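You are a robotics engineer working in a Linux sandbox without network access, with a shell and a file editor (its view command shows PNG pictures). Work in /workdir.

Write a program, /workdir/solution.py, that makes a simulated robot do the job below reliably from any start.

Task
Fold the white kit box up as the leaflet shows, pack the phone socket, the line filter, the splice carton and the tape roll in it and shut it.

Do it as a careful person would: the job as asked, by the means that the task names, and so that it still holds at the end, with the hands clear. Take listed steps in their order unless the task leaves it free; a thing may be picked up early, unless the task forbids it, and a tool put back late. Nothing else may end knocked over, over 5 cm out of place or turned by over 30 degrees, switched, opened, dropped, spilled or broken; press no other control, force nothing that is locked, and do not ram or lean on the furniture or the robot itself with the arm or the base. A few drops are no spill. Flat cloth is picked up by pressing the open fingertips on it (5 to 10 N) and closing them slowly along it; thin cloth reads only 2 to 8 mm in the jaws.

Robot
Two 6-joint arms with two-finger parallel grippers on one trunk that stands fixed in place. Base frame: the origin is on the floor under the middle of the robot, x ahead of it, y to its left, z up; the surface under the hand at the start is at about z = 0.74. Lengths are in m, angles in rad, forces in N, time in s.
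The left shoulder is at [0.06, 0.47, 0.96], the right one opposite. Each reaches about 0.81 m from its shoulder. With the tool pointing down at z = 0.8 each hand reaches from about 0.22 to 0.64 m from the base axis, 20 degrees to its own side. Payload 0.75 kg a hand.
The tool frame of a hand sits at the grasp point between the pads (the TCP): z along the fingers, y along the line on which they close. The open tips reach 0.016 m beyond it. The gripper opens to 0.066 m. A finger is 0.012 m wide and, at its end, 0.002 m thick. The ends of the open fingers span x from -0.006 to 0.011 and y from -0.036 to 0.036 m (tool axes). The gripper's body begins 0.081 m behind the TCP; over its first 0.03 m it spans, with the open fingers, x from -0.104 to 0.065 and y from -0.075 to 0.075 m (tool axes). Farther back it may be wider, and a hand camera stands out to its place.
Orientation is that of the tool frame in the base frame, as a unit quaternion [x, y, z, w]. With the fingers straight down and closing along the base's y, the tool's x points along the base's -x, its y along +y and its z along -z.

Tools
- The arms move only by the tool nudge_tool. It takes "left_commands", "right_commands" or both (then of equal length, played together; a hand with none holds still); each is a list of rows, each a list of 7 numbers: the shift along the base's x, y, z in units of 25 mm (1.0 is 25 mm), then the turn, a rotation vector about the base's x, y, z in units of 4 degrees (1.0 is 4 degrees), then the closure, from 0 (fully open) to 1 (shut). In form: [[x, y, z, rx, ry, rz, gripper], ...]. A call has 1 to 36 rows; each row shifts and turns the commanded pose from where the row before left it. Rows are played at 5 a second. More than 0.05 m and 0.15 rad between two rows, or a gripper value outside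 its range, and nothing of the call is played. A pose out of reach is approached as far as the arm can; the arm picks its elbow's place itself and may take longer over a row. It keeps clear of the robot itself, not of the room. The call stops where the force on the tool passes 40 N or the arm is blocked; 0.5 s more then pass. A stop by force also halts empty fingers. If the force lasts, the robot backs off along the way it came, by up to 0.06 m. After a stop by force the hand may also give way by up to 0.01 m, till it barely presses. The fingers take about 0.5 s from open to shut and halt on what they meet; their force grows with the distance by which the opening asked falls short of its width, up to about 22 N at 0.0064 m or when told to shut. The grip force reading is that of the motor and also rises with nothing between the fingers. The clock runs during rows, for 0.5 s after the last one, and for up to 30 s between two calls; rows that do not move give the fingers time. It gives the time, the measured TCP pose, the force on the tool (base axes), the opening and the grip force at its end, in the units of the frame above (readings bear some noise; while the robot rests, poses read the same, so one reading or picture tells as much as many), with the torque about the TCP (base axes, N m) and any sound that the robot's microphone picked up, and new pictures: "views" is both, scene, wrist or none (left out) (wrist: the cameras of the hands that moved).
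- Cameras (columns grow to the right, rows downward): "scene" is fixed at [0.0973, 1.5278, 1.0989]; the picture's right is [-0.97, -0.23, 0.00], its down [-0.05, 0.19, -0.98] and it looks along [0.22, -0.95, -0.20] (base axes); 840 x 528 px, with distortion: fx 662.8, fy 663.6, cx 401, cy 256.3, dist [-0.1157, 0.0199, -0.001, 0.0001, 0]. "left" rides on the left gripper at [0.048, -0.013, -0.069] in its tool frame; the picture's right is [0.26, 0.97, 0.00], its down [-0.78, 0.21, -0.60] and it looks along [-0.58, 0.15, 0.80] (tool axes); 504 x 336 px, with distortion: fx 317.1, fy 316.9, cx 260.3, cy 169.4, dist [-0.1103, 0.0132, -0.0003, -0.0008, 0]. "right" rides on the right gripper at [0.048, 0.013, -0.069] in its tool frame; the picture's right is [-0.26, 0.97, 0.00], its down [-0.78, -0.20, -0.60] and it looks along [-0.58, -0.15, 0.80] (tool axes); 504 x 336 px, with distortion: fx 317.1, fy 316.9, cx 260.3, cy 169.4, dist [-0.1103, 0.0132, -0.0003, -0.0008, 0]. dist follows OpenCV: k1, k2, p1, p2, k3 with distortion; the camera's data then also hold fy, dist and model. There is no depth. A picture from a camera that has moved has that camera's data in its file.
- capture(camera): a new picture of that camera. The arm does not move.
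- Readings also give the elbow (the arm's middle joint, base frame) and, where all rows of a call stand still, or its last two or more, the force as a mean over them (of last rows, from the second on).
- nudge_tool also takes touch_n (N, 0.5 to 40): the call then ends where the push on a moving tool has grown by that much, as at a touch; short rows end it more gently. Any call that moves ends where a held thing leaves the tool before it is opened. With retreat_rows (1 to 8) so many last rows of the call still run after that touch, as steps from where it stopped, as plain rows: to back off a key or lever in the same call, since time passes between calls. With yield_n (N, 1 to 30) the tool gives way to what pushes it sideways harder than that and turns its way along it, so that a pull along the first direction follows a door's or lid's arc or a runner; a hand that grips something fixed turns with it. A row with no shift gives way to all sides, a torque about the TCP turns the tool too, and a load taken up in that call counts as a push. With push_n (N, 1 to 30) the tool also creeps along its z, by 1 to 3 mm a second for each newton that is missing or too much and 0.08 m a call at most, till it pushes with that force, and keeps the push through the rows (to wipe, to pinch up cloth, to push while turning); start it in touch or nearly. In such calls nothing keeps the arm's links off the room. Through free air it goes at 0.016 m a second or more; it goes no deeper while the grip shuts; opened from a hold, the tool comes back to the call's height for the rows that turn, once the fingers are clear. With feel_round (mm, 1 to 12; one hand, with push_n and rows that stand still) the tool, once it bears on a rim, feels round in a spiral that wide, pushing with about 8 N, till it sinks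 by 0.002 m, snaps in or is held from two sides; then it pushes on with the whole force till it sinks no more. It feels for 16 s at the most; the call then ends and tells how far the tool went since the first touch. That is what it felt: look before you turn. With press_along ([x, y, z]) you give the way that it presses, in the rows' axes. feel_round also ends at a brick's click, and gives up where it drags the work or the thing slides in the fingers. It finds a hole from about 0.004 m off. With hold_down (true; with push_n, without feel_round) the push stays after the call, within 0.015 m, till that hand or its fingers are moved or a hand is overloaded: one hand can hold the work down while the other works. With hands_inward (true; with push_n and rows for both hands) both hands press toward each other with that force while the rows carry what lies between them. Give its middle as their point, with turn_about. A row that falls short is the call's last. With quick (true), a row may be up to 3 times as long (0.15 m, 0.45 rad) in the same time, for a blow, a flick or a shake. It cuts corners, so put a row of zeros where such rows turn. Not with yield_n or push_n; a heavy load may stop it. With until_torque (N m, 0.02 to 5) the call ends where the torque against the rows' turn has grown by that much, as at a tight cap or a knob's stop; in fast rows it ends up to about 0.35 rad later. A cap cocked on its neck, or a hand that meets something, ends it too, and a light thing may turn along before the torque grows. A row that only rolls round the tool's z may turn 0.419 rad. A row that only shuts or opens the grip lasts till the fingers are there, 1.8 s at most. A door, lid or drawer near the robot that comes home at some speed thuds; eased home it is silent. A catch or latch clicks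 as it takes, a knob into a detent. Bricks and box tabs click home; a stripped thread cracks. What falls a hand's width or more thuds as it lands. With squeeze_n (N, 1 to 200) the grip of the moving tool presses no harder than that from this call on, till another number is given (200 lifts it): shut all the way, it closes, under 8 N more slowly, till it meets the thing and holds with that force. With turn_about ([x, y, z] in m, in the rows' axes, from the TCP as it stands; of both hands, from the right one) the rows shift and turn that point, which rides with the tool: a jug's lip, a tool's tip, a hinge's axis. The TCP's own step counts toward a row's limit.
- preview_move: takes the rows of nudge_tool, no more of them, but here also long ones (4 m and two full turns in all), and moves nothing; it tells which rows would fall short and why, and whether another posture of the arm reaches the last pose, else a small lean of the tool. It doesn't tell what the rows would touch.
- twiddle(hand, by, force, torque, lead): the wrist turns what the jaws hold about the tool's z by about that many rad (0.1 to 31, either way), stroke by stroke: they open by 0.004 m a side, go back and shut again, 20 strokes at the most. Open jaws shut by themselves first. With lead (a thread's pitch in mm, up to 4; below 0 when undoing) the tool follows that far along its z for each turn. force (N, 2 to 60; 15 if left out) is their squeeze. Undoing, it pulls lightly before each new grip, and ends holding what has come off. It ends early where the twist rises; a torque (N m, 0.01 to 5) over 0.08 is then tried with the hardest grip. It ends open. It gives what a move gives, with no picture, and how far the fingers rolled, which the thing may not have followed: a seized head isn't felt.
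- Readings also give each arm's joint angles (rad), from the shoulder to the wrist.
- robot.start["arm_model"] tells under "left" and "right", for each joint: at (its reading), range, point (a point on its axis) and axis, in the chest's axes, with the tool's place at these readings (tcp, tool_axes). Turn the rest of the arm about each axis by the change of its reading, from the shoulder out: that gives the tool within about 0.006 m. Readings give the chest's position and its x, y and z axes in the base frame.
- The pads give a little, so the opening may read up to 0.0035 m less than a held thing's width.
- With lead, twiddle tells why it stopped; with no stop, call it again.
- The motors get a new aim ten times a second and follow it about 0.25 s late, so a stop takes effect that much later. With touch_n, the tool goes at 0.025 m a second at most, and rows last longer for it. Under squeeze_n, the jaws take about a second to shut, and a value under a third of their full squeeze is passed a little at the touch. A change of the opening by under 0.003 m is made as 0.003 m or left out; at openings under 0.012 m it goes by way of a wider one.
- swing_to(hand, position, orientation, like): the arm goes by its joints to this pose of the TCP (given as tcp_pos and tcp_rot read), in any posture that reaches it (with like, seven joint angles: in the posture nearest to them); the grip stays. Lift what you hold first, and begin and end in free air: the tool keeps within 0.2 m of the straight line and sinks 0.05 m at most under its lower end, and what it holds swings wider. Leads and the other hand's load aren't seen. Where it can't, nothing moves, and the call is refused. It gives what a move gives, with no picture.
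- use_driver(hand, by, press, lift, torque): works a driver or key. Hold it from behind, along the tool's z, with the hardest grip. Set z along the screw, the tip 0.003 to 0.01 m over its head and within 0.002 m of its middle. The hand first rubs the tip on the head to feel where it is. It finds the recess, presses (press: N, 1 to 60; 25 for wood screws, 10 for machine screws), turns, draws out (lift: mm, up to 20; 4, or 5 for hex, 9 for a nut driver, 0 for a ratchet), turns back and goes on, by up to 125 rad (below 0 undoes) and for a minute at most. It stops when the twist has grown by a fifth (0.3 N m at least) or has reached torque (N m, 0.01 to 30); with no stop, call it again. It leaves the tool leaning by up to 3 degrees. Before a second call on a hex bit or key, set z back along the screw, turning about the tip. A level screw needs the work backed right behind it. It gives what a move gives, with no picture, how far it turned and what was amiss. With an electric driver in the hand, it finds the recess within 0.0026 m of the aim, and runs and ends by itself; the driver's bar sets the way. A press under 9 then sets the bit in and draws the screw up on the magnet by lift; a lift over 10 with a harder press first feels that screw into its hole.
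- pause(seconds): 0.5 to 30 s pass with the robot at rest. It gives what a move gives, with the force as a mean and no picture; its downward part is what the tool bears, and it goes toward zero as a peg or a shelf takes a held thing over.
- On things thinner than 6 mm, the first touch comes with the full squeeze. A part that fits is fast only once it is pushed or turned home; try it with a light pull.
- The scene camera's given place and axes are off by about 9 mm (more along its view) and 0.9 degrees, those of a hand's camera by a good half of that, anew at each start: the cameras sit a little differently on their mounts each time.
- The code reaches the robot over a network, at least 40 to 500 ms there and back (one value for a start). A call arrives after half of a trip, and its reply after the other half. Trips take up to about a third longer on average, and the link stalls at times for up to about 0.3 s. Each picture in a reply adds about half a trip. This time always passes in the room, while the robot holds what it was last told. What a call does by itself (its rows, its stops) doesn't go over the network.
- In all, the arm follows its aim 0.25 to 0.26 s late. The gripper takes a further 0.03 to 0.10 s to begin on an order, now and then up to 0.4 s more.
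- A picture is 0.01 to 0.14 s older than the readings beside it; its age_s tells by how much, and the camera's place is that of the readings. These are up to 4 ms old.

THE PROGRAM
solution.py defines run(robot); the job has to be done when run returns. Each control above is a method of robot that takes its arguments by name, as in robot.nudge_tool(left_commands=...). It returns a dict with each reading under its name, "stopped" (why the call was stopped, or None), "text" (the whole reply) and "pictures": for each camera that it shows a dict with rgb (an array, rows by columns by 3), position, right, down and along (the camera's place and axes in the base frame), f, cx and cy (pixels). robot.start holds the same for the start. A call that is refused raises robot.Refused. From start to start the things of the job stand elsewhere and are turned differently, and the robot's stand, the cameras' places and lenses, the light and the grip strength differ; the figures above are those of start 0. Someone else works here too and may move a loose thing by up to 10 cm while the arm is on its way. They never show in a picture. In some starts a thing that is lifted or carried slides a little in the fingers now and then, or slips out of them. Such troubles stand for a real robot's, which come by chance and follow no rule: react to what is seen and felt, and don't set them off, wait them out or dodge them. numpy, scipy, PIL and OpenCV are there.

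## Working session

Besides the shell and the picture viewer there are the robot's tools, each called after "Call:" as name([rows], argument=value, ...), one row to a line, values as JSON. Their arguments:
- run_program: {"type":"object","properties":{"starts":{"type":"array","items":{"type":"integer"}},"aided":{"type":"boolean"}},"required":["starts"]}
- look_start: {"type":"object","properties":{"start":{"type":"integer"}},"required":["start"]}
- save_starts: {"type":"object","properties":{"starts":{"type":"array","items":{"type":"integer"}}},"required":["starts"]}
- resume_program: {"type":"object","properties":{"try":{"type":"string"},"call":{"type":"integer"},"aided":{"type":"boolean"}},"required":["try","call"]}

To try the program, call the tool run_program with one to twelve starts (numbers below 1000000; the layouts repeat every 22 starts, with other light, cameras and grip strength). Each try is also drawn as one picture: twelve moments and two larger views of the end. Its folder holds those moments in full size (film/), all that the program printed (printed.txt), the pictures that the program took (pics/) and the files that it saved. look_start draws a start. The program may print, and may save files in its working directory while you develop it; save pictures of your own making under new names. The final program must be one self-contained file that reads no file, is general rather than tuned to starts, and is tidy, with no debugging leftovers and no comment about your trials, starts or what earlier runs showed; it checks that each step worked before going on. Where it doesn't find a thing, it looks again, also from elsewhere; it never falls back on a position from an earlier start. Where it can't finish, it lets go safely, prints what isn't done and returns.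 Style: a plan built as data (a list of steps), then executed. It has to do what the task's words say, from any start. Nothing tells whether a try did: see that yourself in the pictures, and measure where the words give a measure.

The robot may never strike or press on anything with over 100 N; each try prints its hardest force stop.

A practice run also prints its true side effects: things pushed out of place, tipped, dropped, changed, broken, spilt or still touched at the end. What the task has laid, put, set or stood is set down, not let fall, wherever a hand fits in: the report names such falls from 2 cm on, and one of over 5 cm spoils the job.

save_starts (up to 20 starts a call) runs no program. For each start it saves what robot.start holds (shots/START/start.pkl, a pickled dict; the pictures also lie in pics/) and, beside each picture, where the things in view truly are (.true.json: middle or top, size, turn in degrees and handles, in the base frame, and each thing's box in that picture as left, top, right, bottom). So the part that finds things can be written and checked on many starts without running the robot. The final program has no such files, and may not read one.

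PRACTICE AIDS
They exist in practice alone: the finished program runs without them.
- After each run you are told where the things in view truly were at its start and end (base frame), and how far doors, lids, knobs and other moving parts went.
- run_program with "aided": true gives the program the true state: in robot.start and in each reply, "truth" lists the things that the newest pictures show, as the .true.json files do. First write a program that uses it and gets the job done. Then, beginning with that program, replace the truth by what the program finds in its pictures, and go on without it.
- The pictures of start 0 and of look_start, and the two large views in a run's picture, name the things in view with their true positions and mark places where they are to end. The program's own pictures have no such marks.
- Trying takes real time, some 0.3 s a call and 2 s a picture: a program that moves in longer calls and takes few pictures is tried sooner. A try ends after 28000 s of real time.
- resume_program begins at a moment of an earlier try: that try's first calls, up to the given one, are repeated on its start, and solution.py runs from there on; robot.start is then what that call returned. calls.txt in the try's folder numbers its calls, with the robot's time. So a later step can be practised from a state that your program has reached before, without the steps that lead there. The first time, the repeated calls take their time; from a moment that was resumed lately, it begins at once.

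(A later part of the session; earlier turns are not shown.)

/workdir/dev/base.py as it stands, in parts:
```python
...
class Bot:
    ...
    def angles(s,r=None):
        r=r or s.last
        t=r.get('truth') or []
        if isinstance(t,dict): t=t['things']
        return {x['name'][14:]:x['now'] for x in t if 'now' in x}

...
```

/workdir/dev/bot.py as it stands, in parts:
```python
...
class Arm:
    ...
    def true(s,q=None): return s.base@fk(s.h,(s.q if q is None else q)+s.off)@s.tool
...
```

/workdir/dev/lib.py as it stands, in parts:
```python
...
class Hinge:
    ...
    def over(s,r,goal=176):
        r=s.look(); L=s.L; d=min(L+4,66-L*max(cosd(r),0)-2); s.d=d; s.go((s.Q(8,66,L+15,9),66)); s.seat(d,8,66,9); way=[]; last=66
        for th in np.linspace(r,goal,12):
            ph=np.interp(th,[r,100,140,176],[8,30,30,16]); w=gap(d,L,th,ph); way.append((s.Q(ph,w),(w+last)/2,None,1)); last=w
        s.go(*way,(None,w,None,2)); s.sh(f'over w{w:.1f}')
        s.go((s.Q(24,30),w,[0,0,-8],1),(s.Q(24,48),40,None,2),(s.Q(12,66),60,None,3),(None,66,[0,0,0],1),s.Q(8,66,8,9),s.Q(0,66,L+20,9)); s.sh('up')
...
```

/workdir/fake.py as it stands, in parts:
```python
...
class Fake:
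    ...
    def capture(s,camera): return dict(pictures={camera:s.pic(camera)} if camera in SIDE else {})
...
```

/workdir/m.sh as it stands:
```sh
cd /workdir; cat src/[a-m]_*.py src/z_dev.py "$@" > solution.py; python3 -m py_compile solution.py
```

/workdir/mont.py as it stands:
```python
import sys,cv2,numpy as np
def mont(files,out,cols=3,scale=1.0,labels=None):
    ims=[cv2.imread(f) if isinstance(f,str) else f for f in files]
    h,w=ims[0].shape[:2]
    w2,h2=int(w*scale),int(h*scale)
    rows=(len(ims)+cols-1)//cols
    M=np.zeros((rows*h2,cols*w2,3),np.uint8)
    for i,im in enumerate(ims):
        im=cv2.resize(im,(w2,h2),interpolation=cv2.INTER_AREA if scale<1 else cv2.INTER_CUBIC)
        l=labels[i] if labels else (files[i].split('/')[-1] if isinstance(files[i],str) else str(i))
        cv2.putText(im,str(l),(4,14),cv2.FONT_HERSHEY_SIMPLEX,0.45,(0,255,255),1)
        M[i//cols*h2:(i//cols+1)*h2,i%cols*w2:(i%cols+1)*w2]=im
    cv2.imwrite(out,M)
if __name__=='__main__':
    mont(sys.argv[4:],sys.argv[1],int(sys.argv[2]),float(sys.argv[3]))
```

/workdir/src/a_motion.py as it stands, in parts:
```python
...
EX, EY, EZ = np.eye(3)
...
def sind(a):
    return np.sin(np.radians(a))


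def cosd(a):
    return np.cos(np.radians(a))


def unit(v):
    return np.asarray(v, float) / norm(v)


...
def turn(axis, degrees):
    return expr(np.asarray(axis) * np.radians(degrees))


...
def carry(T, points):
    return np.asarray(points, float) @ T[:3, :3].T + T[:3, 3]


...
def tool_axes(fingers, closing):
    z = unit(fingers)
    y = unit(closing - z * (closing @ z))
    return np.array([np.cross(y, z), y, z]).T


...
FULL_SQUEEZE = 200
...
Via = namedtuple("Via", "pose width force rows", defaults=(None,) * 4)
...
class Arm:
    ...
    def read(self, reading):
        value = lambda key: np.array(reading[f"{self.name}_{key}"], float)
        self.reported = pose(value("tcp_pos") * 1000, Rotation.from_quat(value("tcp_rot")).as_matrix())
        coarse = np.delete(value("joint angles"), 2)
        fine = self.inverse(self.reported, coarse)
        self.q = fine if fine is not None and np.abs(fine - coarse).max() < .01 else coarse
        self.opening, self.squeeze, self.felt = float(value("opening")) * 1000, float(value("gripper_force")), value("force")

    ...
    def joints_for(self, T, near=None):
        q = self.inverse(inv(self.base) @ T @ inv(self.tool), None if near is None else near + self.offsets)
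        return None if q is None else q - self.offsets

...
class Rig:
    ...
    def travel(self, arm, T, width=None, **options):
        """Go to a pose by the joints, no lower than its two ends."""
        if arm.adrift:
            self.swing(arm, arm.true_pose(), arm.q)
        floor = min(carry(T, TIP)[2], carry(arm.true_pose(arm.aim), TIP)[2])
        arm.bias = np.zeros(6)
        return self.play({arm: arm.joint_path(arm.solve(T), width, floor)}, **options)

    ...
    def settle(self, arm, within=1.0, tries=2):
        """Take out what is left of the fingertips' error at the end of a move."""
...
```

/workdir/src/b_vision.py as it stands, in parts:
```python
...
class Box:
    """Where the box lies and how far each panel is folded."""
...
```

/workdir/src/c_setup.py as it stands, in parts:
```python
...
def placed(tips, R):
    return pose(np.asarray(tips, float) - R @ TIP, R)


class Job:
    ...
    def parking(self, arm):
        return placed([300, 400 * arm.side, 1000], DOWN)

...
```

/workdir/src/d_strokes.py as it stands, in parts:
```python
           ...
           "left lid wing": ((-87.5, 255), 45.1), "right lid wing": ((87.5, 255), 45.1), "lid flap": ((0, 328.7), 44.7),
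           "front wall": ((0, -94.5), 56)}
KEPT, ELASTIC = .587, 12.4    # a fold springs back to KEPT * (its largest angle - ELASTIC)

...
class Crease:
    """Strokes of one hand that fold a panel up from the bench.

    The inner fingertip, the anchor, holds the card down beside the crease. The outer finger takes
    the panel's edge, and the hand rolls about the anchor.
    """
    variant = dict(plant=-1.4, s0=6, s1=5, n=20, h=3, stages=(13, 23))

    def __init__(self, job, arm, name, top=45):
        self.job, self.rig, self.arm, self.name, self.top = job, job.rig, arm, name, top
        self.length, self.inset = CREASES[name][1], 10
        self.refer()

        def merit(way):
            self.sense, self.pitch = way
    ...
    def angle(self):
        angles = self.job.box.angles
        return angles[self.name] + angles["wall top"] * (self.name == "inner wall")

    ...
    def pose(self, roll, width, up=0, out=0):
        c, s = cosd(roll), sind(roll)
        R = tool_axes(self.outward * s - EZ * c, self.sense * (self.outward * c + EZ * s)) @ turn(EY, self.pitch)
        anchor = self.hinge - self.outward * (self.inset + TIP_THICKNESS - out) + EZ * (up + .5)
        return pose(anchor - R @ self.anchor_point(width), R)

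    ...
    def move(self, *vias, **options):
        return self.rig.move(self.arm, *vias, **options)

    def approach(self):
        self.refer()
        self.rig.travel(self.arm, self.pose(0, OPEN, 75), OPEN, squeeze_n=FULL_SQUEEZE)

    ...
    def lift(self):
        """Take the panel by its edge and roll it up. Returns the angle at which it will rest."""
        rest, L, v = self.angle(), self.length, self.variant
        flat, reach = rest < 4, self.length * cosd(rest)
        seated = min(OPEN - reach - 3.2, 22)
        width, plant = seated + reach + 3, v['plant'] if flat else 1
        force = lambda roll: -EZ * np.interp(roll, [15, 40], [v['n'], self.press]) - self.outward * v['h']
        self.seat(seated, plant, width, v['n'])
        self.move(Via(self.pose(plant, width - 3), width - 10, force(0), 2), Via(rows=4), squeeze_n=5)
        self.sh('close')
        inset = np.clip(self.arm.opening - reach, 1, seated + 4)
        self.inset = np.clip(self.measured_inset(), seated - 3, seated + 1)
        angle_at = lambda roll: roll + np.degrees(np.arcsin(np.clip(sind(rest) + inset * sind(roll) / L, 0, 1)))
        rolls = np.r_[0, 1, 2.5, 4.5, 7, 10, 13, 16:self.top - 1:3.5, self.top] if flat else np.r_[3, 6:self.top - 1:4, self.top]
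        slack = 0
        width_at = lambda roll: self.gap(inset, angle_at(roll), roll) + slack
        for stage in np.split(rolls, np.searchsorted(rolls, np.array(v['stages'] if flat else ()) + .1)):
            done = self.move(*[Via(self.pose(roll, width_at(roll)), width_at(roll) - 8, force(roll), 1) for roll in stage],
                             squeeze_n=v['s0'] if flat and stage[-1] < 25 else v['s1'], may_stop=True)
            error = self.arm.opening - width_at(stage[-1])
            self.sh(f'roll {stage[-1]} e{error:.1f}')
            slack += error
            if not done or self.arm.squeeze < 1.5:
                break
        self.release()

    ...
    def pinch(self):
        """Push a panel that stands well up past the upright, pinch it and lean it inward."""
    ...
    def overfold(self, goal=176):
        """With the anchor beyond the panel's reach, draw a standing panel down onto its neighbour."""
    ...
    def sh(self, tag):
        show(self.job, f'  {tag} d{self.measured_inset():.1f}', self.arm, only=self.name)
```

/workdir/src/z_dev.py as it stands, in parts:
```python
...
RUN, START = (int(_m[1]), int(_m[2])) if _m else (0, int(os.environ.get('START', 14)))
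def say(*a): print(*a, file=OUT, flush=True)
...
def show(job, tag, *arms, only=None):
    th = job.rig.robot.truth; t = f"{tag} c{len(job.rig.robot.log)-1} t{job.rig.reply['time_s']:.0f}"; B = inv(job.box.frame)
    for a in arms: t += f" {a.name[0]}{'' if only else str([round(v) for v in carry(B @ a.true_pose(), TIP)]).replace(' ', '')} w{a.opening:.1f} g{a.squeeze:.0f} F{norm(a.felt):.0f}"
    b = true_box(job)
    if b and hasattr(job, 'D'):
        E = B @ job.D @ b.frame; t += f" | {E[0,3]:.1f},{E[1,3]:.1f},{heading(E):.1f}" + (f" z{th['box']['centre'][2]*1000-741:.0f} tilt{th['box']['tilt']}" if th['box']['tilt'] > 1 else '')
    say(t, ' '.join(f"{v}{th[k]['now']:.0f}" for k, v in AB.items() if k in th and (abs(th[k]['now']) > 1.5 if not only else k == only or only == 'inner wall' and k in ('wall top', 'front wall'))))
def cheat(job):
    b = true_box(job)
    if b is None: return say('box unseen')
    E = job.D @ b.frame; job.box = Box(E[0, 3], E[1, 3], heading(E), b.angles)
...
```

```bash
cd /workdir && python3 lay.py && python3 - <<'E'
import json,glob
for s in range(22):
    T={}
    for f in glob.glob(f'shots/{s}/pics/*.true.json'):
        t=json.load(open(f)); t=t['things'] if isinstance(t,dict) else t
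        T.update({x['name']:x for x in t})
    b=T['white kit box']
    print(s,[round(v*1000) for v in b['centre'][:2]],round(b['yaw']),' '.join(f"{n.split()[1][0]}({T[n]['centre'][0]*1000:.0f},{T[n]['centre'][1]*1000:.0f})" for n in('phone socket','line filter','splice carton','tape roll') if n in T))
E
```

```text
0 [441, 353] 50 s(381,15) f(464,-51) c(352,113) r(558,56)
1 [350, 159] 11 s(456,-96) f(557,-15) c(310,-120) r(549,-149)
2 [411, 174] 37 s(328,-153) f(454,-99) c(603,-187) r(553,-97)
3 [480, 17] 5 s(362,-230) f(440,-242) c(613,-266) r(515,-204)
4 [393, 123] 7 s(303,-153) f(388,-164) c(464,-142) r(576,-137)
5 [453, 145] 34 s(323,-104) f(395,-134) c(553,-151) r(647,-81)
6 [453, 129] 18 s(299,-130) f(373,-137) c(460,-155) r(632,-130)
7 [514, 222] -15 s(405,-55) f(351,26) c(514,-51) r(598,-104)
8 [468, 290] -3 s(363,-11) f(476,-36) c(377,-99) r(560,-2)
9 [454, 86] 3 s(317,-180) f(400,-197) c(520,-182) r(672,-186)
10 [467, 276] -24 s(385,-71) f(298,17) c(576,-58) r(487,-157)
11 [419, 178] 7 s(296,-93) f(399,-159) c(618,-147) r(528,-165)
12 [486, 170] 23 s(322,-118) f(399,-183) c(417,-117) r(598,-177)
13 [472, 229] 21 s(477,-42) f(307,66) c(310,-24) r(606,-35)
14 [421, 92] 6 s(322,-235) f(441,-206) c(549,-219) r(652,-230)
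15 [464, 47] -17 s(365,-187) f(441,-154) c(525,-158) r(680,-133)
16 [352, 80] 5 s(306,-151) f(616,94) c(478,-124) r(663,-128)
17 [370, 104] -16 s(334,-176) f(653,-176) c(448,-132) r(522,-146)
18 [473, 211] 17 s(353,-100) f(438,-88) c(629,-182) r(538,-61)
19 [472, 221] -17 s(289,-123) f(345,-39) c(446,-91) r(636,-105)
20 [377, 114] 20 s(330,-223) f(624,-271) c(492,-256) r(578,-119)
21 [435, 16] -16 s(378,-263) f(631,-226) c(480,-278) r(644,-137)
```

View /workdir/v/a.png

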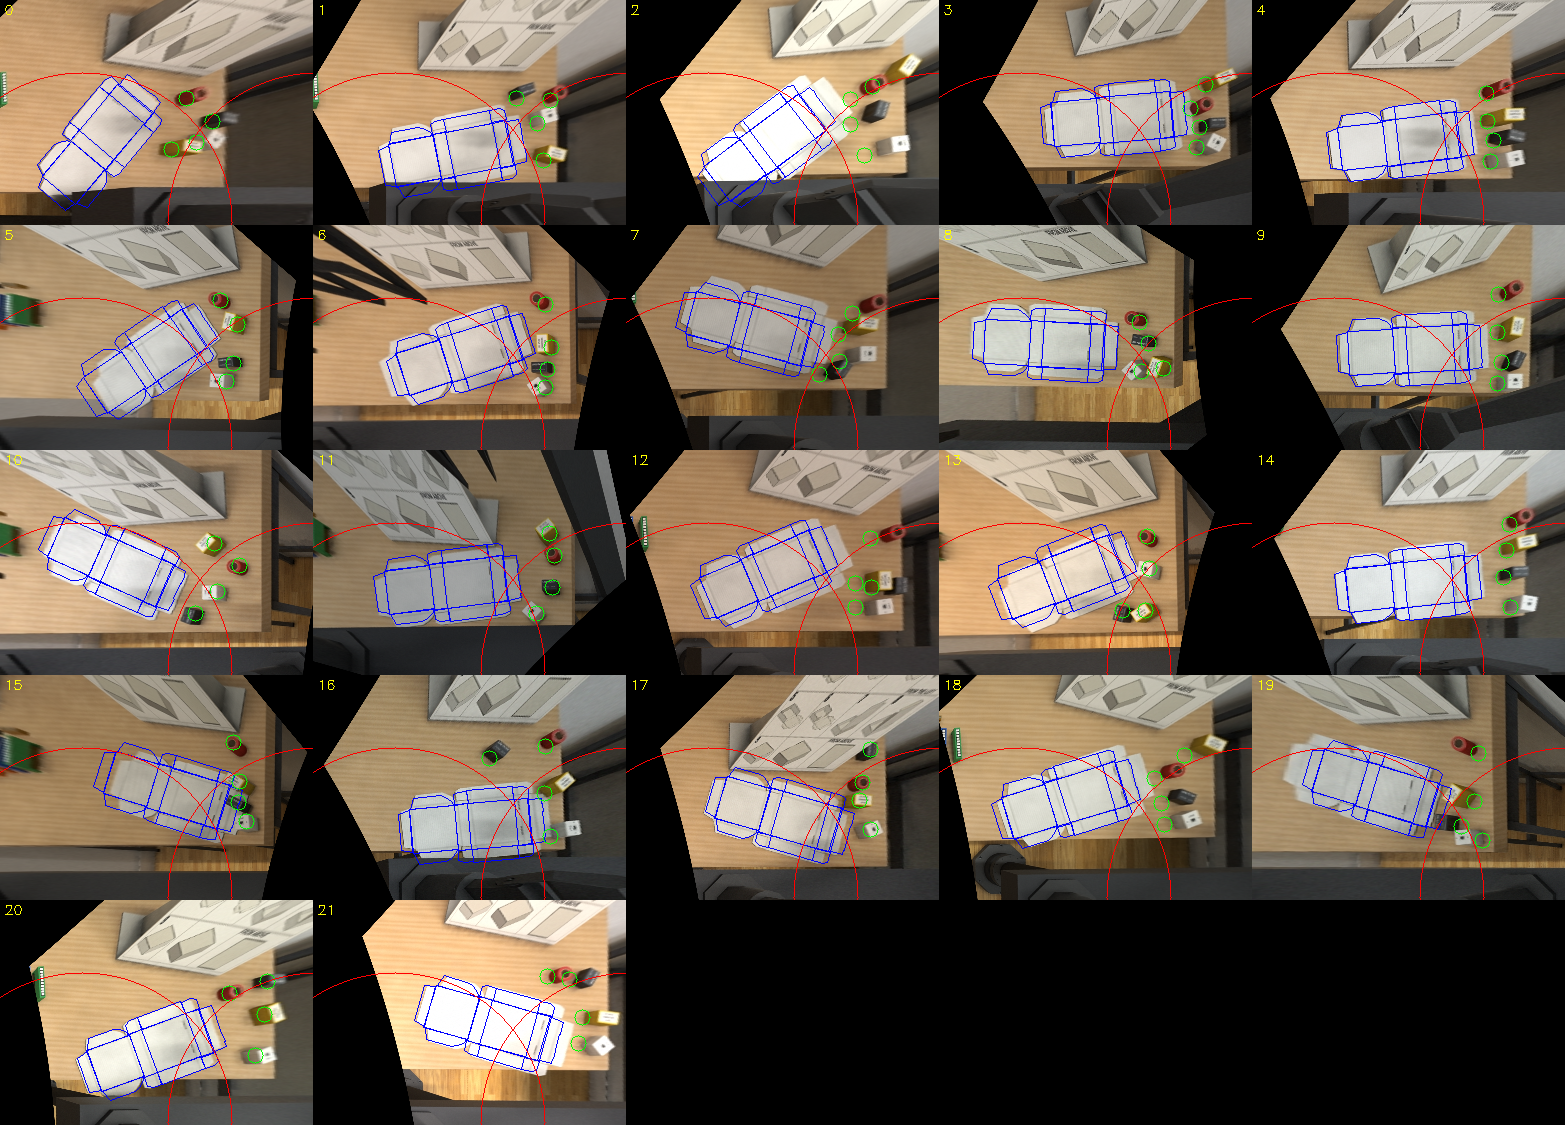

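```bash
cd /workdir
python3 - <<'E'
s=open('src/d_strokes.py').read()
s=s.replace("""seated + reach + 3, v['plant'] if flat else 1""","""seated + reach + 3, np.interp(rest, [0, 4, 10], [-1.4, -1, .3])""")
s=s.replace("variant = dict(plant=-1.4, s0=6, s1=5, n=20, h=3, stages=(13, 23))","variant = dict(s0=7, s1=5, n=20, h=3, stages=(23,))")
s=s.replace("np.r_[3, 6:self.top - 1:4, self.top]","np.r_[2, 5:self.top - 1:4, self.top]")
s=s.replace(''',
           "front wall": ((0, -94.5), 56)}''','}')
open('src/d_strokes.py','w').write(s)
E
cat > src/e_fold.py <<'E'


# ---------------------------------------------------------------- folding

def leaning(closing, roll=0, pitch=0):
    """Axes of a tool that points down and closes along this direction, rolled about x and then pitched about y."""
    closing = unit(closing)
    return tool_axes(closing * sind(roll) - EZ * cosd(roll), closing * cosd(roll) + EZ * sind(roll)) @ turn(EY, pitch)


def flipped(R):
    """The same grasp with the fingers changed over."""
    return R * [-1, -1, 1]


def easiest(arm, ways, poses_of):
    """Of several ways to make a stroke, the one that leaves the arm most room. Earlier ones are preferred."""
    def merit(numbered):
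        poses = poses_of(numbered[1])
        room = arm.room(poses)
        spin = abs(arm.joints_for(poses[0])[5]) if room > 0 else 0
        return min(room, .28) - .004 * numbered[0] - .01 * spin
    return max(enumerate(ways), key=merit)[1]


def slide_box(job, arm, grip, closing, goal):
    """Pinch a standing wall at this point (box axes) and slide the box to its goal."""
    rig, box = job.rig, job.box
    middle = EY * 85
    start, end = carry(box.frame, middle), carry(goal.frame, middle)

    def frame_at(t):
        R = turn(EZ, box.yaw + (goal.yaw - box.yaw) * t)
        return pose(start + (end - start) * t - R @ middle, R)
    hands = [f(leaning(closing, 0, pitch)) for pitch in (0, 12, -12, 24, -24) for f in (np.array, flipped)]
    hold = placed(grip, easiest(arm, hands, lambda R: [frame_at(t) @ placed(grip, R) for t in (0, .5, 1)]))
    rig.travel(arm, pose(EZ * 70) @ box.frame @ hold, 44, squeeze_n=FULL_SQUEEZE)
    rig.move(arm, box.frame @ hold, Via())
    rig.move(arm, Via(width=0, rows=4), Via(rows=2))
    show(job, '  pinched', arm)
    rig.move(arm, *[pose(EZ * 2) @ frame_at(t) @ hold for t in np.linspace(0, 1, 6)], goal.frame @ hold, Via(), step=12, spin=.05)
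    rig.settle(arm)
    job.box = goal
    rig.move(arm, Via(width=40, rows=3), pose(EZ * 70) @ goal.frame @ hold)
    show(job, '  slid', arm)
E
cat > src/x4.py <<'E'
V=[dict(s0=7,s1=5,n=20,h=3,stages=(23,)),dict(s0=10,s1=6,n=22,h=4,stages=(23,))]
def look(job):
    job.rig.robot.capture(camera='scene'); cheat(job)
def crease(job,name,goal,top=45):
    cheat(job); c=Crease(job,job.left,name,top); say('#',name,c.sense,c.pitch,round(c.press)); k=START//2; sh=c.sh
    c.sh=lambda tag: None if tag in('close',) else sh(tag)
    for i in range(8):
        cheat(job); a=c.angle()
        if a>=goal: break
        c.approach()
        if a<26: c.variant=V[(k+i)%2]; say(' v',(k+i)%2); c.lift()
        elif a<60: c.pinch()
        else: c.overfold()
        if os.environ.get('FAKE'): job.box.angles[name]=min(goal,[30,70,90][int(a>=26)+int(a>=60)])
def main(robot):
    job=start(robot,33)
    crease(job,'left side',65)
    for i in range(2):
        cheat(job); slide_box(job,job.left,[-94,0,18],EX,Box(382,165,0,job.box.angles))
        cheat(job)
        if abs(job.box.yaw)<3: break
    crease(job,'right side',65)
    for n in('left lid wing','right lid wing','lid flap'): crease(job,n,80)
    crease(job,'inner wall',7,36)
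    job.rig.travel(job.left,job.parking(job.left)); look(job); show(job,'end')
E
sh m.sh src/x4.py && python3 fake.py 14 | cut -c1-120 | grep -v '^ v' | head -70
```

```text
# left side -1 -12 14
  roll 23.0 e0.0 d11.4 c8 t16 l w62.7 g10 F1 | 0.0,-0.0,0.0 LS0
  roll 45.0 e0.0 d11.4 c9 t18 l w59.8 g6 F1 | 0.0,-0.0,0.0 LS0
  back d11.4 c10 t21 l w66.0 g22 F1 | 0.0,-0.0,0.0 LS0
  roll 23.0 e0.0 d11.4 c15 t30 l w62.7 g7 F1 | 0.0,0.0,0.0 LS0
  roll 45.0 e0.0 d11.4 c16 t32 l w59.8 g5 F1 | 0.0,0.0,0.0 LS0
  back d11.4 c17 t35 l w66.0 g22 F1 | 0.0,0.0,0.0 LS0
  roll 23.0 e0.0 d11.4 c22 t44 l w62.7 g10 F1 | 0.0,0.0,0.0 LS0
  roll 45.0 e0.0 d11.4 c23 t46 l w59.8 g6 F1 | 0.0,0.0,0.0 LS0
  back d11.4 c24 t50 l w66.0 g22 F1 | 0.0,0.0,0.0 LS0
  roll 23.0 e0.0 d11.4 c29 t59 l w62.7 g7 F1 | 0.0,0.0,0.0 LS0
  roll 45.0 e0.0 d11.4 c30 t61 l w59.8 g5 F1 | 0.0,0.0,0.0 LS0
  back d11.4 c31 t64 l w66.0 g22 F1 | 0.0,0.0,0.0 LS0
  roll 23.0 e0.0 d11.4 c36 t73 l w62.7 g10 F1 | 0.0,0.0,0.0 LS0
  roll 45.0 e0.0 d11.4 c37 t75 l w59.8 g6 F1 | 0.0,0.0,0.0 LS0
  back d11.4 c38 t79 l w66.0 g22 F1 | 0.0,0.0,0.0 LS0
  roll 23.0 e0.0 d11.4 c43 t88 l w62.7 g7 F1 | 0.0,0.0,0.0 LS0
  roll 45.0 e0.0 d11.4 c44 t90 l w59.8 g5 F1 | 0.0,0.0,0.0 LS0
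  back d11.4 c45 t93 l w66.0 g22 F1 | 0.0,0.0,0.0 LS0
  roll 23.0 e0.0 d11.4 c50 t102 l w62.7 g10 F1 | 0.0,0.0,0.0 LS0
  roll 45.0 e0.0 d11.4 c51 t104 l w59.8 g6 F1 | 0.0,0.0,0.0 LS0
  back d11.4 c52 t107 l w66.0 g22 F1 | 0.0,0.0,0.0 LS0
  roll 23.0 e0.0 d11.4 c57 t116 l w62.7 g7 F1 | 0.0,0.0,0.0 LS0
  roll 45.0 e0.0 d11.4 c58 t118 l w59.8 g5 F1 | 0.0,0.0,0.0 LS0
  back d11.4 c59 t122 l w66.0 g22 F1 | 0.0,0.0,0.0 LS0
  pinched c62 t127 l[-94,0,18] w0.0 g22 F1 | 0.0,0.0,0.0
  slid c64 t133 l[-94,0,88] w40.0 g22 F1 | 0.0,0.0,0.0
# right side 1 0 14
  roll 23.0 e0.0 d11.4 c69 t144 l w62.7 g10 F1 | 0.0,0.0,0.0 RS0
  roll 45.0 e0.0 d11.4 c70 t147 l w59.8 g6 F1 | 0.0,0.0,0.0 RS0
  back d11.4 c71 t151 l w66.0 g22 F1 | 0.0,0.0,0.0 RS0
  roll 23.0 e0.0 d11.4 c76 t160 l w62.7 g7 F1 | 0.0,0.0,0.0 RS0
  roll 45.0 e0.0 d11.4 c77 t163 l w59.8 g5 F1 | 0.0,0.0,0.0 RS0
  back d11.4 c78 t167 l w66.0 g22 F1 | 0.0,0.0,0.0 RS0
  roll 23.0 e0.0 d11.4 c83 t176 l w62.7 g10 F1 | 0.0,0.0,0.0 RS0
  roll 45.0 e0.0 d11.4 c84 t179 l w59.8 g6 F1 | 0.0,0.0,0.0 RS0
  back d11.4 c85 t183 l w66.0 g22 F1 | 0.0,0.0,0.0 RS0
  roll 23.0 e0.0 d11.4 c90 t192 l w62.7 g7 F1 | 0.0,0.0,0.0 RS0
  roll 45.0 e0.0 d11.4 c91 t195 l w59.8 g5 F1 | 0.0,0.0,0.0 RS0
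  back d11.4 c92 t199 l w66.0 g22 F1 | 0.0,0.0,0.0 RS0
  roll 23.0 e0.0 d11.4 c97 t208 l w62.7 g10 F1 | 0.0,0.0,0.0 RS0
  roll 45.0 e0.0 d11.4 c98 t211 l w59.8 g6 F1 | 0.0,0.0,0.0 RS0
  back d11.4 c99 t215 l w66.0 g22 F1 | 0.0,0.0,0.0 RS0
  roll 23.0 e0.0 d11.4 c104 t224 l w62.7 g7 F1 | 0.0,0.0,0.0 RS0
  roll 45.0 e0.0 d11.4 c105 t227 l w59.8 g5 F1 | 0.0,0.0,0.0 RS0
  back d11.4 c106 t231 l w66.0 g22 F1 | 0.0,0.0,0.0 RS0
  roll 23.0 e0.0 d11.4 c111 t240 l w62.7 g10 F1 | 0.0,0.0,0.0 RS0
  roll 45.0 e0.0 d11.4 c112 t243 l w59.8 g6 F1 | 0.0,0.0,0.0 RS0
  back d11.4 c113 t247 l w66.0 g22 F1 | 0.0,0.0,0.0 RS0
  roll 23.0 e0.0 d11.4 c118 t256 l w62.7 g7 F1 | 0.0,0.0,0.0 RS0
  roll 45.0 e0.0 d11.4 c119 t259 l w59.8 g5 F1 | 0.0,0.0,0.0 RS0
  back d11.4 c120 t263 l w66.0 g22 F1 | 0.0,0.0,0.0 RS0
# left lid wing -1 12 11
  roll 23.0 e0.0 d18.2 c125 t275 l w61.8 g10 F1 | 0.0,0.0,0.0 LW0
  roll 45.0 e-0.0 d18.2 c126 t277 l w56.6 g6 F1 | 0.0,0.0,0.0 LW0
  back d18.2 c127 t281 l w66.0 g22 F1 | 0.0,0.0,0.0 LW0
  roll 23.0 e0.0 d18.2 c132 t290 l w61.8 g7 F1 | 0.0,0.0,0.0 LW0
  roll 45.0 e-0.0 d18.2 c133 t292 l w56.6 g5 F1 | 0.0,0.0,0.0 LW0
  back d18.2 c134 t295 l w66.0 g22 F1 | 0.0,0.0,0.0 LW0
  roll 23.0 e0.0 d18.2 c139 t304 l w61.8 g10 F1 | 0.0,0.0,0.0 LW0
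  roll 45.0 e-0.0 d18.2 c140 t306 l w56.6 g6 F1 | 0.0,0.0,0.0 LW0
  back d18.2 c141 t310 l w66.0 g22 F1 | 0.0,0.0,0.0 LW0
  roll 23.0 e0.0 d18.2 c146 t319 l w61.8 g7 F1 | 0.0,0.0,0.0 LW0
  roll 45.0 e-0.0 d18.2 c147 t321 l w56.6 g5 F1 | 0.0,0.0,0.0 LW0
  back d18.2 c148 t324 l w66.0 g22 F1 | 0.0,0.0,0.0 LW0
  roll 23.0 e0.0 d18.2 c153 t333 l w61.8 g10 F1 | 0.0,0.0,0.0 LW0
  roll 45.0 e-0.0 d18.2 c154 t335 l w56.6 g6 F1 | 0.0,0.0,0.0 LW0
  back d18.2 c155 t338 l w66.0 g22 F1 | 0.0,0.0,0.0 LW0
  roll 23.0 e0.0 d18.2 c160 t347 l w61.8 g7 F1 | 0.0,0.0,0.0 LW0
  roll 45.0 e-0.0 d18.2 c161 t349 l w56.6 g5 F1 | 0.0,0.0,0.0 LW0
```

```bash
cd /workdir && sed -i "s/^def cheat(job):/def cheat(job):\n    if os.environ.get('FAKE'): return/" src/z_dev.py && sh m.sh src/x4.py && for s in 14 9; do python3 fake.py $s | cut -c1-120 | grep -v '^ v\|^  [a-z]' | head -30; done
```

```text
# left side -1 -12 14
# right side 1 0 14
# left lid wing -1 12 11
# right lid wing 1 20 13
# lid flap 1 0 12
# inner wall -1 0 14
end c100 t235 | 0.0,0.0,0.0 LS65 RS65 IW7 LW80 RW80 FL80
real 1 sim None

# left side 1 20 14
   ~ left n13 maxstep 0.17 min q4 0.52 end [0.81, 0.44, 1.74, 0.37, 0.67, 2.17] True
# right side 1 0 14
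# left lid wing -1 12 11
# right lid wing 1 20 13
# lid flap 1 0 12
# inner wall -1 0 14
end c100 t240 | 0.0,0.0,0.0 LS65 RS65 IW7 LW80 RW80 FL80
real 1 sim None
```

Call:
run_program(starts=[14,4,6], aided=true)

```text
start 14: the program ran to its end; ended at 150 s after 75 calls; force stops 0; side effects: none; picture: runs/036_start14/film.png
truly, at the start (base frame, m): white kit box middle [0.421, 0.092, 0.741], turned 6.0 degrees; phone socket middle [0.322, -0.235, 0.752], turned -99.0 degrees; white kit box inside top [0.421, 0.093, 0.742], turned 6.0 degrees; line filter middle [0.441, -0.206, 0.751], turned -88.0 degrees; splice carton middle [0.549, -0.219, 0.752], turned -80.0 degrees; tape roll middle [0.652, -0.23, 0.749], turned -173.0 degrees; white kit box inner wall middle [0.44, -0.084, 0.741], turned to -0.0 degrees (shut 90.0, open 0.0); white kit box left side middle [0.304, 0.079, 0.741], turned to 0.0 degrees (shut 90.0, open 0.0); white kit box wall top middle [0.437, -0.057, 0.741], turned to -0.0 degrees (shut 90.0, open 0.0); white kit box left front ear middle [0.318, -0.041, 0.741], turned to -0.0 degrees (shut 90.0, open 0.0); white kit box front wall middle [0.434, -0.028, 0.741], turned to -0.0 degrees (shut 90.0, open 0.0); white kit box left back ear middle [0.292, 0.199, 0.741], turned to 0.0 degrees (shut 90.0, open 0.0); white kit box back wall middle [0.408, 0.212, 0.741], turned to -0.0 degrees (shut 90.0, open 0.0); white kit box right front ear middle [0.55, -0.017, 0.741], turned to -0.0 degrees (shut 90.0, open 0.0); white kit box left lid wing middle [0.287, 0.32, 0.741], turned to 0.0 degrees (shut 90.0, open 0.0); white kit box right side middle [0.537, 0.104, 0.741], turned to 0.0 degrees (shut 90.0, open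 0.0)
truly, at the end (base frame, m): white kit box middle [0.311, 0.172, 0.741], turned 2.0 degrees; phone socket middle [0.322, -0.235, 0.752], turned -99.0 degrees; white kit box inside top [0.311, 0.174, 0.742], turned 2.0 degrees; line filter middle [0.441, -0.206, 0.751], turned -88.0 degrees; splice carton middle [0.549, -0.219, 0.752], turned -80.0 degrees; tape roll middle [0.652, -0.23, 0.749], turned -173.0 degrees; white kit box left lid wing middle [0.195, 0.41, 0.741], turned to 0.1 degrees (shut 90.0, open 0.0); white kit box lid middle [0.304, 0.41, 0.741], turned to -0.0 degrees (shut 90.0, open 0.0); white kit box left back ear middle [0.206, 0.289, 0.764], turned to -0.9 degrees (shut 90.0, open 0.0); white kit box lid flap middle [0.3, 0.523, 0.741], turned to 0.1 degrees (shut 90.0, open 0.0); white kit box back wall middle [0.307, 0.293, 0.741], turned to 0.0 degrees (shut 90.0, open 0.0); white kit box right lid wing middle [0.412, 0.417, 0.741], turned to 0.5 degrees (shut 90.0, open 0.0); white kit box right back ear middle [0.408, 0.296, 0.765], turned to -1.0 degrees (shut 90.0, open 0.0); white kit box left side middle [0.21, 0.169, 0.765], turned to 66.8 degrees (shut 90.0, open 0.0); white kit box right side middle [0.412, 0.176, 0.765], turned to 68.9 degrees (shut 90.0, open 0.0); white kit box left front ear middle [0.214, 0.048, 0.765], turned to -0.6 degrees (shut 90.0, open 0.0)
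truly, parts that move: white kit box inner wall turns from 90 (shut) to 0 (open) degrees: -0 at the start, -0.1 to -0 on the way, -0 at the end; white kit box left side turns from 90 (shut) to 0 (open) degrees: 0 at the start, 0 to 122.3 on the way, 66.8 at the end; white kit box wall top turns from 90 (shut) to 0 (open) degrees: -0 at the start, -0.1 to -0 on the way, -0 at the end; white kit box left front ear turns from 90 (shut) to 0 (open) degrees: -0 at the start, -0.9 to -0 on the way, -0.6 at the end; white kit box front wall turns from 90 (shut) to 0 (open) degrees: -0 at the start, -0 to 0.5 on the way, 0.2 at the end; white kit box left back ear turns from 90 (shut) to 0 (open) degrees: 0 at the start, -1.1 to 0.1 on the way, -0.9 at the end; white kit box back wall turns from 90 (shut) to 0 (open) degrees: -0 at the start, -0.2 to 0.2 on the way, 0 at the end; white kit box right front ear turns from 90 (shut) to 0 (open) degrees: -0 at the start, -1 to 0.4 on the way, -1 at the end

start 4: the program ran to its end; ended at 168 s after 81 calls; force stops 0; side effects: none; picture: runs/036_start4/film.png
truly, at the start (base frame, m): white kit box middle [0.393, 0.123, 0.741], turned 7.0 degrees; phone socket middle [0.303, -0.153, 0.752], turned -78.0 degrees; white kit box inside top [0.393, 0.124, 0.742], turned 7.0 degrees; line filter middle [0.388, -0.164, 0.751], turned 77.0 degrees; splice carton middle [0.464, -0.142, 0.752], turned -90.0 degrees; tape roll middle [0.576, -0.137, 0.749], turned -141.0 degrees; white kit box back wall middle [0.378, 0.243, 0.741], turned to -0.0 degrees (shut 90.0, open 0.0); white kit box right side middle [0.509, 0.138, 0.741], turned to 0.0 degrees (shut 90.0, open 0.0); white kit box left side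 middle [0.277, 0.108, 0.741], turned to 0.0 degrees (shut 90.0, open 0.0); white kit box right back ear middle [0.494, 0.257, 0.741], turned to 0.0 degrees (shut 90.0, open 0.0); white kit box left back ear middle [0.262, 0.228, 0.741], turned to 0.0 degrees (shut 90.0, open 0.0); white kit box front wall middle [0.408, 0.003, 0.741], turned to -0.0 degrees (shut 90.0, open 0.0); white kit box wall top middle [0.412, -0.025, 0.741], turned to -0.0 degrees (shut 90.0, open 0.0); white kit box right front ear middle [0.524, 0.017, 0.741], turned to -0.0 degrees (shut 90.0, open 0.0); white kit box left front ear middle [0.292, -0.012, 0.741], turned to -0.0 degrees (shut 90.0, open 0.0); white kit box lid middle [0.363, 0.359, 0.741], turned to 0.0 degrees (shut 90.0, open 0.0)
truly, at the end (base frame, m): white kit box middle [0.308, 0.175, 0.741], turned -1.0 degrees; phone socket middle [0.303, -0.153, 0.752], turned -78.0 degrees; white kit box inside top [0.309, 0.177, 0.742], turned -1.0 degrees; line filter middle [0.388, -0.164, 0.751], turned 77.0 degrees; splice carton middle [0.464, -0.142, 0.752], turned -90.0 degrees; tape roll middle [0.576, -0.137, 0.749], turned -141.0 degrees; white kit box left lid wing middle [0.206, 0.42, 0.741], turned to 0.2 degrees (shut 90.0, open 0.0); white kit box left back ear middle [0.211, 0.298, 0.765], turned to -0.9 degrees (shut 90.0, open 0.0); white kit box lid middle [0.315, 0.413, 0.741], turned to 0.0 degrees (shut 90.0, open 0.0); white kit box back wall middle [0.312, 0.296, 0.741], turned to -0.0 degrees (shut 90.0, open 0.0); white kit box lid flap middle [0.318, 0.526, 0.741], turned to 0.0 degrees (shut 90.0, open 0.0); white kit box right lid wing middle [0.423, 0.414, 0.741], turned to 0.4 degrees (shut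 90.0, open 0.0); white kit box right back ear middle [0.412, 0.293, 0.765], turned to -0.2 degrees (shut 90.0, open 0.0); white kit box left side middle [0.208, 0.178, 0.765], turned to 68.2 degrees (shut 90.0, open 0.0); white kit box right side middle [0.409, 0.173, 0.765], turned to 67.7 degrees (shut 90.0, open 0.0); white kit box left front ear middle [0.204, 0.057, 0.765], turned to -0.7 degrees (shut 90.0, open 0.0)
truly, parts that move: white kit box back wall turns from 90 (shut) to 0 (open) degrees: -0 at the start, -0.4 to 0.2 on the way, -0 at the end; white kit box right side turns from 90 (shut) to 0 (open) degrees: 0 at the start, 0 to 125.5 on the way, 67.7 at the end; white kit box left side turns from 90 (shut) to 0 (open) degrees: 0 at the start, 0 to 124.1 on the way, 68.2 at the end; white kit box right back ear turns from 90 (shut) to 0 (open) degrees: 0 at the start, -0.2 to 0.6 on the way, -0.2 at the end; white kit box left back ear turns from 90 (shut) to 0 (open) degrees: 0 at the start, -1 to 0.1 on the way, -0.9 at the end; white kit box front wall turns from 90 (shut) to 0 (open) degrees: -0 at the start, -0 to 0.4 on the way, 0.1 at the end; white kit box wall top turns from 90 (shut) to 0 (open) degrees: -0 at the start, -0.1 to -0 on the way, -0.1 at the end; white kit box right front ear turns from 90 (shut) to 0 (open) degrees: -0 at the start, -0.4 to 0.3 on the way, -0.4 at the end

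start 6: the program ran to its end; ended at 141 s after 69 calls; force stops 0; side effects: none; picture: runs/036_start6/film.png
truly, at the start (base frame, m): white kit box middle [0.453, 0.129, 0.741], turned 18.0 degrees; phone socket middle [0.299, -0.13, 0.752], turned 124.0 degrees; white kit box inside top [0.452, 0.13, 0.742], turned 18.0 degrees; line filter middle [0.373, -0.137, 0.751], turned -89.0 degrees; splice carton middle [0.46, -0.155, 0.752], turned 2.0 degrees; tape roll middle [0.632, -0.13, 0.749], turned 70.0 degrees; white kit box left side middle [0.341, 0.092, 0.741], turned to 0.0 degrees (shut 90.0, open 0.0); white kit box left back ear middle [0.304, 0.206, 0.741], turned to 0.0 degrees (shut 90.0, open 0.0); white kit box left front ear middle [0.38, -0.023, 0.741], turned to -0.0 degrees (shut 90.0, open 0.0); white kit box back wall middle [0.415, 0.243, 0.741], turned to -0.0 degrees (shut 90.0, open 0.0); white kit box front wall middle [0.49, 0.014, 0.741], turned to -0.0 degrees (shut 90.0, open 0.0); white kit box wall top middle [0.499, -0.013, 0.741], turned to -0.0 degrees (shut 90.0, open 0.0); white kit box left lid wing middle [0.274, 0.324, 0.741], turned to 0.0 degrees (shut 90.0, open 0.0); white kit box inner wall middle [0.508, -0.039, 0.741], turned to -0.0 degrees (shut 90.0, open 0.0); white kit box right side middle [0.564, 0.166, 0.741], turned to 0.0 degrees (shut 90.0, open 0.0); white kit box lid middle [0.378, 0.354, 0.741], turned to 0.0 degrees (shut 90.0, open 0.0)
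truly, at the end (base frame, m): white kit box middle [0.309, 0.169, 0.741], turned 0.0 degrees; phone socket middle [0.299, -0.13, 0.752], turned 124.0 degrees; white kit box inside top [0.309, 0.171, 0.742], turned 0.0 degrees; line filter middle [0.373, -0.137, 0.751], turned -89.0 degrees; splice carton middle [0.46, -0.155, 0.752], turned 2.0 degrees; tape roll middle [0.632, -0.13, 0.749], turned 70.0 degrees; white kit box left lid wing middle [0.2, 0.411, 0.741], turned to 0.0 degrees (shut 90.0, open 0.0); white kit box lid middle [0.308, 0.407, 0.741], turned to -0.0 degrees (shut 90.0, open 0.0); white kit box left back ear middle [0.207, 0.289, 0.764], turned to -0.1 degrees (shut 90.0, open 0.0); white kit box back wall middle [0.308, 0.29, 0.741], turned to 0.0 degrees (shut 90.0, open 0.0); white kit box lid flap middle [0.308, 0.52, 0.741], turned to 0.0 degrees (shut 90.0, open 0.0); white kit box right lid wing middle [0.416, 0.411, 0.741], turned to 0.4 degrees (shut 90.0, open 0.0); white kit box right back ear middle [0.408, 0.29, 0.765], turned to -1.2 degrees (shut 90.0, open 0.0); white kit box left side middle [0.207, 0.169, 0.765], turned to 65.7 degrees (shut 90.0, open 0.0); white kit box right side middle [0.407, 0.17, 0.766], turned to 72.8 degrees (shut 90.0, open 0.0); white kit box left front ear middle [0.208, 0.048, 0.764], turned to -0.1 degrees (shut 90.0, open 0.0)
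truly, parts that move: white kit box left side turns from 90 (shut) to 0 (open) degrees: 0 at the start, 0 to 125.8 on the way, 65.7 at the end; white kit box left back ear turns from 90 (shut) to 0 (open) degrees: 0 at the start, -0.1 to 0.1 on the way, -0.1 at the end; white kit box left front ear turns from 90 (shut) to 0 (open) degrees: -0 at the start, -0.1 to -0 on the way, -0.1 at the end; white kit box back wall turns from 90 (shut) to 0 (open) degrees: -0 at the start, -0.1 to 0.2 on the way, 0 at the end; white kit box front wall turns from 90 (shut) to 0 (open) degrees: -0 at the start, -0 to 0.4 on the way, 0.2 at the end; white kit box wall top turns from 90 (shut) to 0 (open) degrees: -0 at the start, -0.2 to -0 on the way, -0.1 at the end; white kit box left lid wing turns from 90 (shut) to 0 (open) degrees: 0 at the start, 0 to 0 on the way, 0 at the end; white kit box inner wall turns from 90 (shut) to 0 (open) degrees: -0 at the start, -0.1 to -0 on the way, -0.1 at the end
```

```bash
cd /workdir && cut -c1-130 runs/036_start14/out.txt; for s in 4 6; do echo == $s; grep -v '^  back' runs/036_start$s/out.txt | cut -c1-110 | head -32; done
```

```text
# left side -1 -12 14
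 v 1
  roll 23.0 e-1.2 d13.3 c10 t16 l w60.7 g8 F27 | 1.4,-1.2,0.1 LS29
  roll 45.0 e-6.8 d15.1 c11 t18 l w51.2 g0 F21 | 2.8,-3.4,0.6 LS15
  back d11.4 c12 t22 l w66.0 g0 F10 | 4.3,-4.3,0.7 LS15
 v 0
  roll 45 e-5.4 d14.0 c19 t32 l w50.2 g4 F19 | 7.0,-2.8,1.0 LS66
  back d12.9 c20 t36 l w65.9 g0 F11 | 14.3,-3.2,1.6 LS30
  slide d5.0 c25 t43 l w15.0 g0 F14 | 4.1,-0.5,0.4 LS71
  finish d9.3 c26 t45 l w7.4 g0 F17 | 6.8,-2.8,0.7 LS122
  up d12.7 c27 t48 l w42.0 g0 F5 | 11.7,0.8,1.0 LS62
   ! 34 stopped in row 14 (left hand): the held thing left the tool; the commanded pose is now the measured one
  over 12.8 d28.9 c34 t58 l w12.8 g0 F3 | 26.2,-4.1,0.8 LS90
  up d36.3 c35 t61 l w66.0 g0 F11 | 34.2,2.2,0.4 LS69
  pinched c39 t72 l[-92,2,17] w2.3 g4 F5 | 0.6,0.0,0.1 LS85
  slid c42 t80 l[-94,0,86] w39.9 g0 F5 | 0.1,-1.5,0.1 LS69
# right side 1 0 14
 v 1
  roll 23.0 e-5.4 d11.9 c49 t94 l w54.6 g6 F15 | -7.9,1.8,1.1 RS27
  roll 45.0 e-3.1 d6.8 c50 t96 l w49.4 g3 F16 | -8.2,1.8,0.9 RS46
  back d11.1 c51 t100 l w66.0 g0 F13 | -11.5,1.9,1.0 RS16
 v 0
   ! 58 stopped in row 16 (left hand): the held thing left the tool; the commanded pose is now the measured one
  roll 45 e-9.4 d14.3 c58 t112 l w46.4 g6 F2 | -15.3,3.9,0.3 RS59
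  back d9.8 c59 t116 l w65.9 g0 F13 | -16.3,3.6,0.2 RS28
  slide d12.4 c66 t126 l w15.3 g0 F14 | -12.2,2.5,-0.0 RS71
  finish d13.0 c67 t129 l w9.3 g0 F16 | -11.9,1.6,0.7 RS119
  up d13.0 c68 t134 l w40.7 g0 F4 | -16.9,1.7,-0.0 RS62
  over 12.8 d34.3 c73 t143 l w14.5 g3 F12 | -19.9,1.1,0.2 RS108
  up d29.3 c74 t146 l w65.9 g0 F5 | -26.0,-0.9,-0.5 RS69
# left lid wing -1 12 11
   ! 75 left hand out of reach, approached as far as the arm can: row 17 (row 17: the arm would meet the robot's body; short by 0.
   try: main(L)
         ~~~~^^^
  File "solution.py", line 1019, in main
    for n in('left lid wing','right lid wing','lid flap'): crease(job,n,80)
                                                           ~~~~~~^^^^^^^^^^
  File "solution.py", line 1006, in crease
    c.approach()
    ~~~~~~~~~~^^
  File "solution.py", line 802, in approach
    self.rig.travel(self.arm, self.pose(0, OPEN, 75), OPEN, squeeze_n=FULL_SQUEEZE)
    ~~~~~~~~~~~~~~~^^^^^^^^^^^^^^^^^^^^^^^^^^^^^^^^^^^^^^^^^^^^^^^^^^^^^^^^^^^^^^^^
  File "solution.py", line 305, in travel
    return self.play({arm: arm.joint_path(arm.solve(T), width, floor)}, **options)
           ~~~~~~~~~^^^^^^^^^^^^^^^^^^^^^^^^^^^^^^^^^^^^^^^^^^^^^^^^^^^^^^^^^^^^^^
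  File "solution.py", line 292, in play
    raise Trouble(f"a move was stopped: {self.reply['stopped'] or 'out of reach'}")
<run_path>.Trouble: a move was stopped: out of reach

real 283 sim 150.4
== 4
# left side -1 0 14
 v 0
  roll 23.0 e-1.5 d9.0 c9 t16 l w59.1 g6 F24 | -0.0,-1.1,0.4 LS28
  roll 45.0 e-7.6 d10.0 c10 t19 l w49.2 g0 F17 | 1.2,-3.1,0.6 LS18
 v 1
  roll 45 e-3.2 d17.5 c17 t33 l w51.8 g4 F21 | 2.4,-2.5,0.2 LS76
  slide d7.2 c22 t43 l w16.2 g0 F15 | 5.4,-0.6,-0.2 LS71
  finish d9.0 c23 t46 l w7.3 g0 F16 | 6.9,-1.7,-0.3 LS123
  up d13.5 c24 t49 l w41.9 g0 F5 | 10.8,0.9,-0.1 LS65
   ! 30 stopped in row 14 (left hand): the held thing left the tool; the commanded pose is now the measured on
  over 13.2 d28.0 c30 t60 l w8.9 g3 F4 | 10.9,-5.3,-0.3 LS124
  up d37.2 c31 t63 l w66.0 g0 F9 | 39.8,0.5,2.3 LS70
  pinched c35 t69 l[-94,1,17] w0.7 g33 F6 | -2.8,-0.4,0.0 LS90
  slid c38 t76 l[-93,-1,89] w39.9 g0 F5 | -1.5,-1.9,0.1 LS70
# right side 1 0 14
 v 0
  roll 23.0 e-1.5 d16.8 c45 t89 l w59.1 g6 F16 | -7.8,2.0,1.1 RS28
  roll 45.0 e-8.6 d13.8 c46 t92 l w48.2 g0 F20 | -5.0,0.8,1.2 RS8
 v 1
  roll 45 e-8.2 d10.0 c54 t108 l w49.8 g4 F14 | -9.6,3.3,1.2 RS54
   ! 55 stopped in row 1 (left hand): the held thing left the tool; the commanded pose is now the measured one
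 v 0
  roll 45 e-9.5 d13.1 c62 t125 l w42.2 g4 F14 | -13.8,3.9,0.2 RS71
  slide d13.7 c69 t139 l w16.8 g0 F12 | -4.5,0.3,0.8 RS79
  finish d14.9 c70 t142 l w9.9 g0 F16 | -5.5,0.8,0.8 RS126
  up d15.6 c71 t147 l w42.2 g0 F4 | -11.3,0.5,0.3 RS64
   ! 78 stopped in row 20 (left hand): the held thing left the tool; the commanded pose is now the measured on
  over 13.2 d33.2 c78 t159 l w13.9 g0 F3 | -33.1,7.0,-2.8 RS88
  up d28.7 c79 t163 l w66.0 g0 F4 | -37.6,4.0,-3.4 RS68
# left lid wing -1 20 11
   ! 81 left hand out of reach, approached as far as the arm can: row 16 (row 16: the arm would meet the robot
   try: main(L)
== 6
# left side -1 -12 14
 v 1
  roll 23.0 e-9.4 d8.6 c10 t16 l w51.3 g0 F21 | -2.1,0.1,-0.2 LS4
 v 0
  roll 45 e-5.2 d8.7 c17 t29 l w52.7 g4 F19 | 4.1,-3.0,1.6 LS53
 v 1
  roll 45 e-4.8 d16.7 c24 t42 l w47.4 g2 F19 | 2.4,-2.3,0.6 LS83
  slide d4.6 c30 t53 l w16.1 g0 F14 | -0.4,0.7,-0.2 LS74
  finish d6.5 c31 t56 l w7.4 g0 F17 | 1.8,-0.7,0.0 LS126
  up d14.3 c32 t59 l w42.6 g0 F5 | 8.8,1.6,0.6 LS68
  pinched c35 t65 l[-93,1,18] w0.9 g27 F7 | -2.3,-1.4,-0.3 LS90
  slid c39 t74 l[-96,-2,88] w39.8 g0 F4 | 0.1,0.3,1.0 LS68
# right side 1 0 14
 v 1
  roll 23.0 e-5.2 d12.9 c45 t86 l w55.2 g6 F18 | -9.0,3.7,1.2 RS27
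  roll 45.0 e-3.8 d6.7 c46 t88 l w49.2 g4 F16 | -9.0,3.7,1.2 RS46
 v 0
  roll 45 e-7.8 d10.1 c53 t103 l w46.9 g3 F14 | -10.5,3.3,0.6 RS62
  slide d10.8 c60 t116 l w13.8 g1 F14 | -10.8,3.1,0.1 RS72
  finish d11.9 c61 t119 l w7.6 g0 F15 | -11.5,2.3,0.6 RS121
  up d12.5 c62 t124 l w41.4 g0 F5 | -16.7,2.4,-0.1 RS63
  over 12.9 d32.9 c67 t134 l w14.5 g8 F16 | -9.6,1.9,-0.8 RS134
  up d31.5 c68 t137 l w66.0 g0 F5 | -21.2,-0.7,-1.1 RS73
# left lid wing -1 12 11
   ! 69 left hand out of reach, approached as far as the arm can: row 16 (row 16: the arm would meet the robot
   try: main(L)
         ~~~~^^^
  File "solution.py", line 1019, in main
    for n in('left lid wing','right lid wing','lid flap'): crease(job,n,80)
                                                           ~~~~~~^^^^^^^^^^
  File "solution.py", line 1006, in crease
    c.approach()
```

```bash
cd /workdir && cat rp.py && cat an20.py | head -30
```

```text
# replay a run's log through the current solution.py (must be the same code): exec'd by analysis scripts
import sys,pickle,os
def replay(d,hook,src='/workdir/solution.py'):
    log=pickle.load(open(d+'/log.pkl','rb')); os.environ['START']=d.split('start')[1]; os.chdir('/tmp'); G={}; exec(compile(open(src).read(),src,'exec'),G)
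    class R:
        start=log[0][2]; Refused=type('Refused',(Exception,),{}); i=0
        def __getattr__(s,n):
            def f(**k):
                s.i+=1; assert log[s.i][0]==n,(s.i,n,log[s.i][0]); return dict(log[s.i][2])
            return f
    hook(G); G['run'](R()); os.chdir('/workdir')
from rp import *
import numpy as np
np.set_printoptions(suppress=True,linewidth=200)
def hook(G):
    def sh(s,tag):
        a=s.arm; T=a.true_pose(); c=G['carry']; q=a.inverse(a.command,a.q); _,pts,ax=a.links(a.q); tau=np.cross(ax,c(T,G['TIP'])-pts)@(-G['EZ'])
        an=c(T,s.anchor_point(a.opening)); roll=np.degrees(np.arcsin(s.sense*T[2,1])); th=s.job.rig.robot.truth[s.name]['now']
        if 'back' not in tag: print(f'{s.name[:10]:10} {tag[:16]:16} th{th:3.0f} roll{roll:5.1f} z{an[2]-741.6:5.1f}',np.round(a.felt).astype(int),'err',np.round((q+a.sag(a.q)-a.q)*1e3).astype(int),'drift',np.round(a.drift,1),'lever',np.round(tau).astype(int))
    G['Crease'].sh=sh
replay('/workdir/'+sys.argv[1],hook)
```

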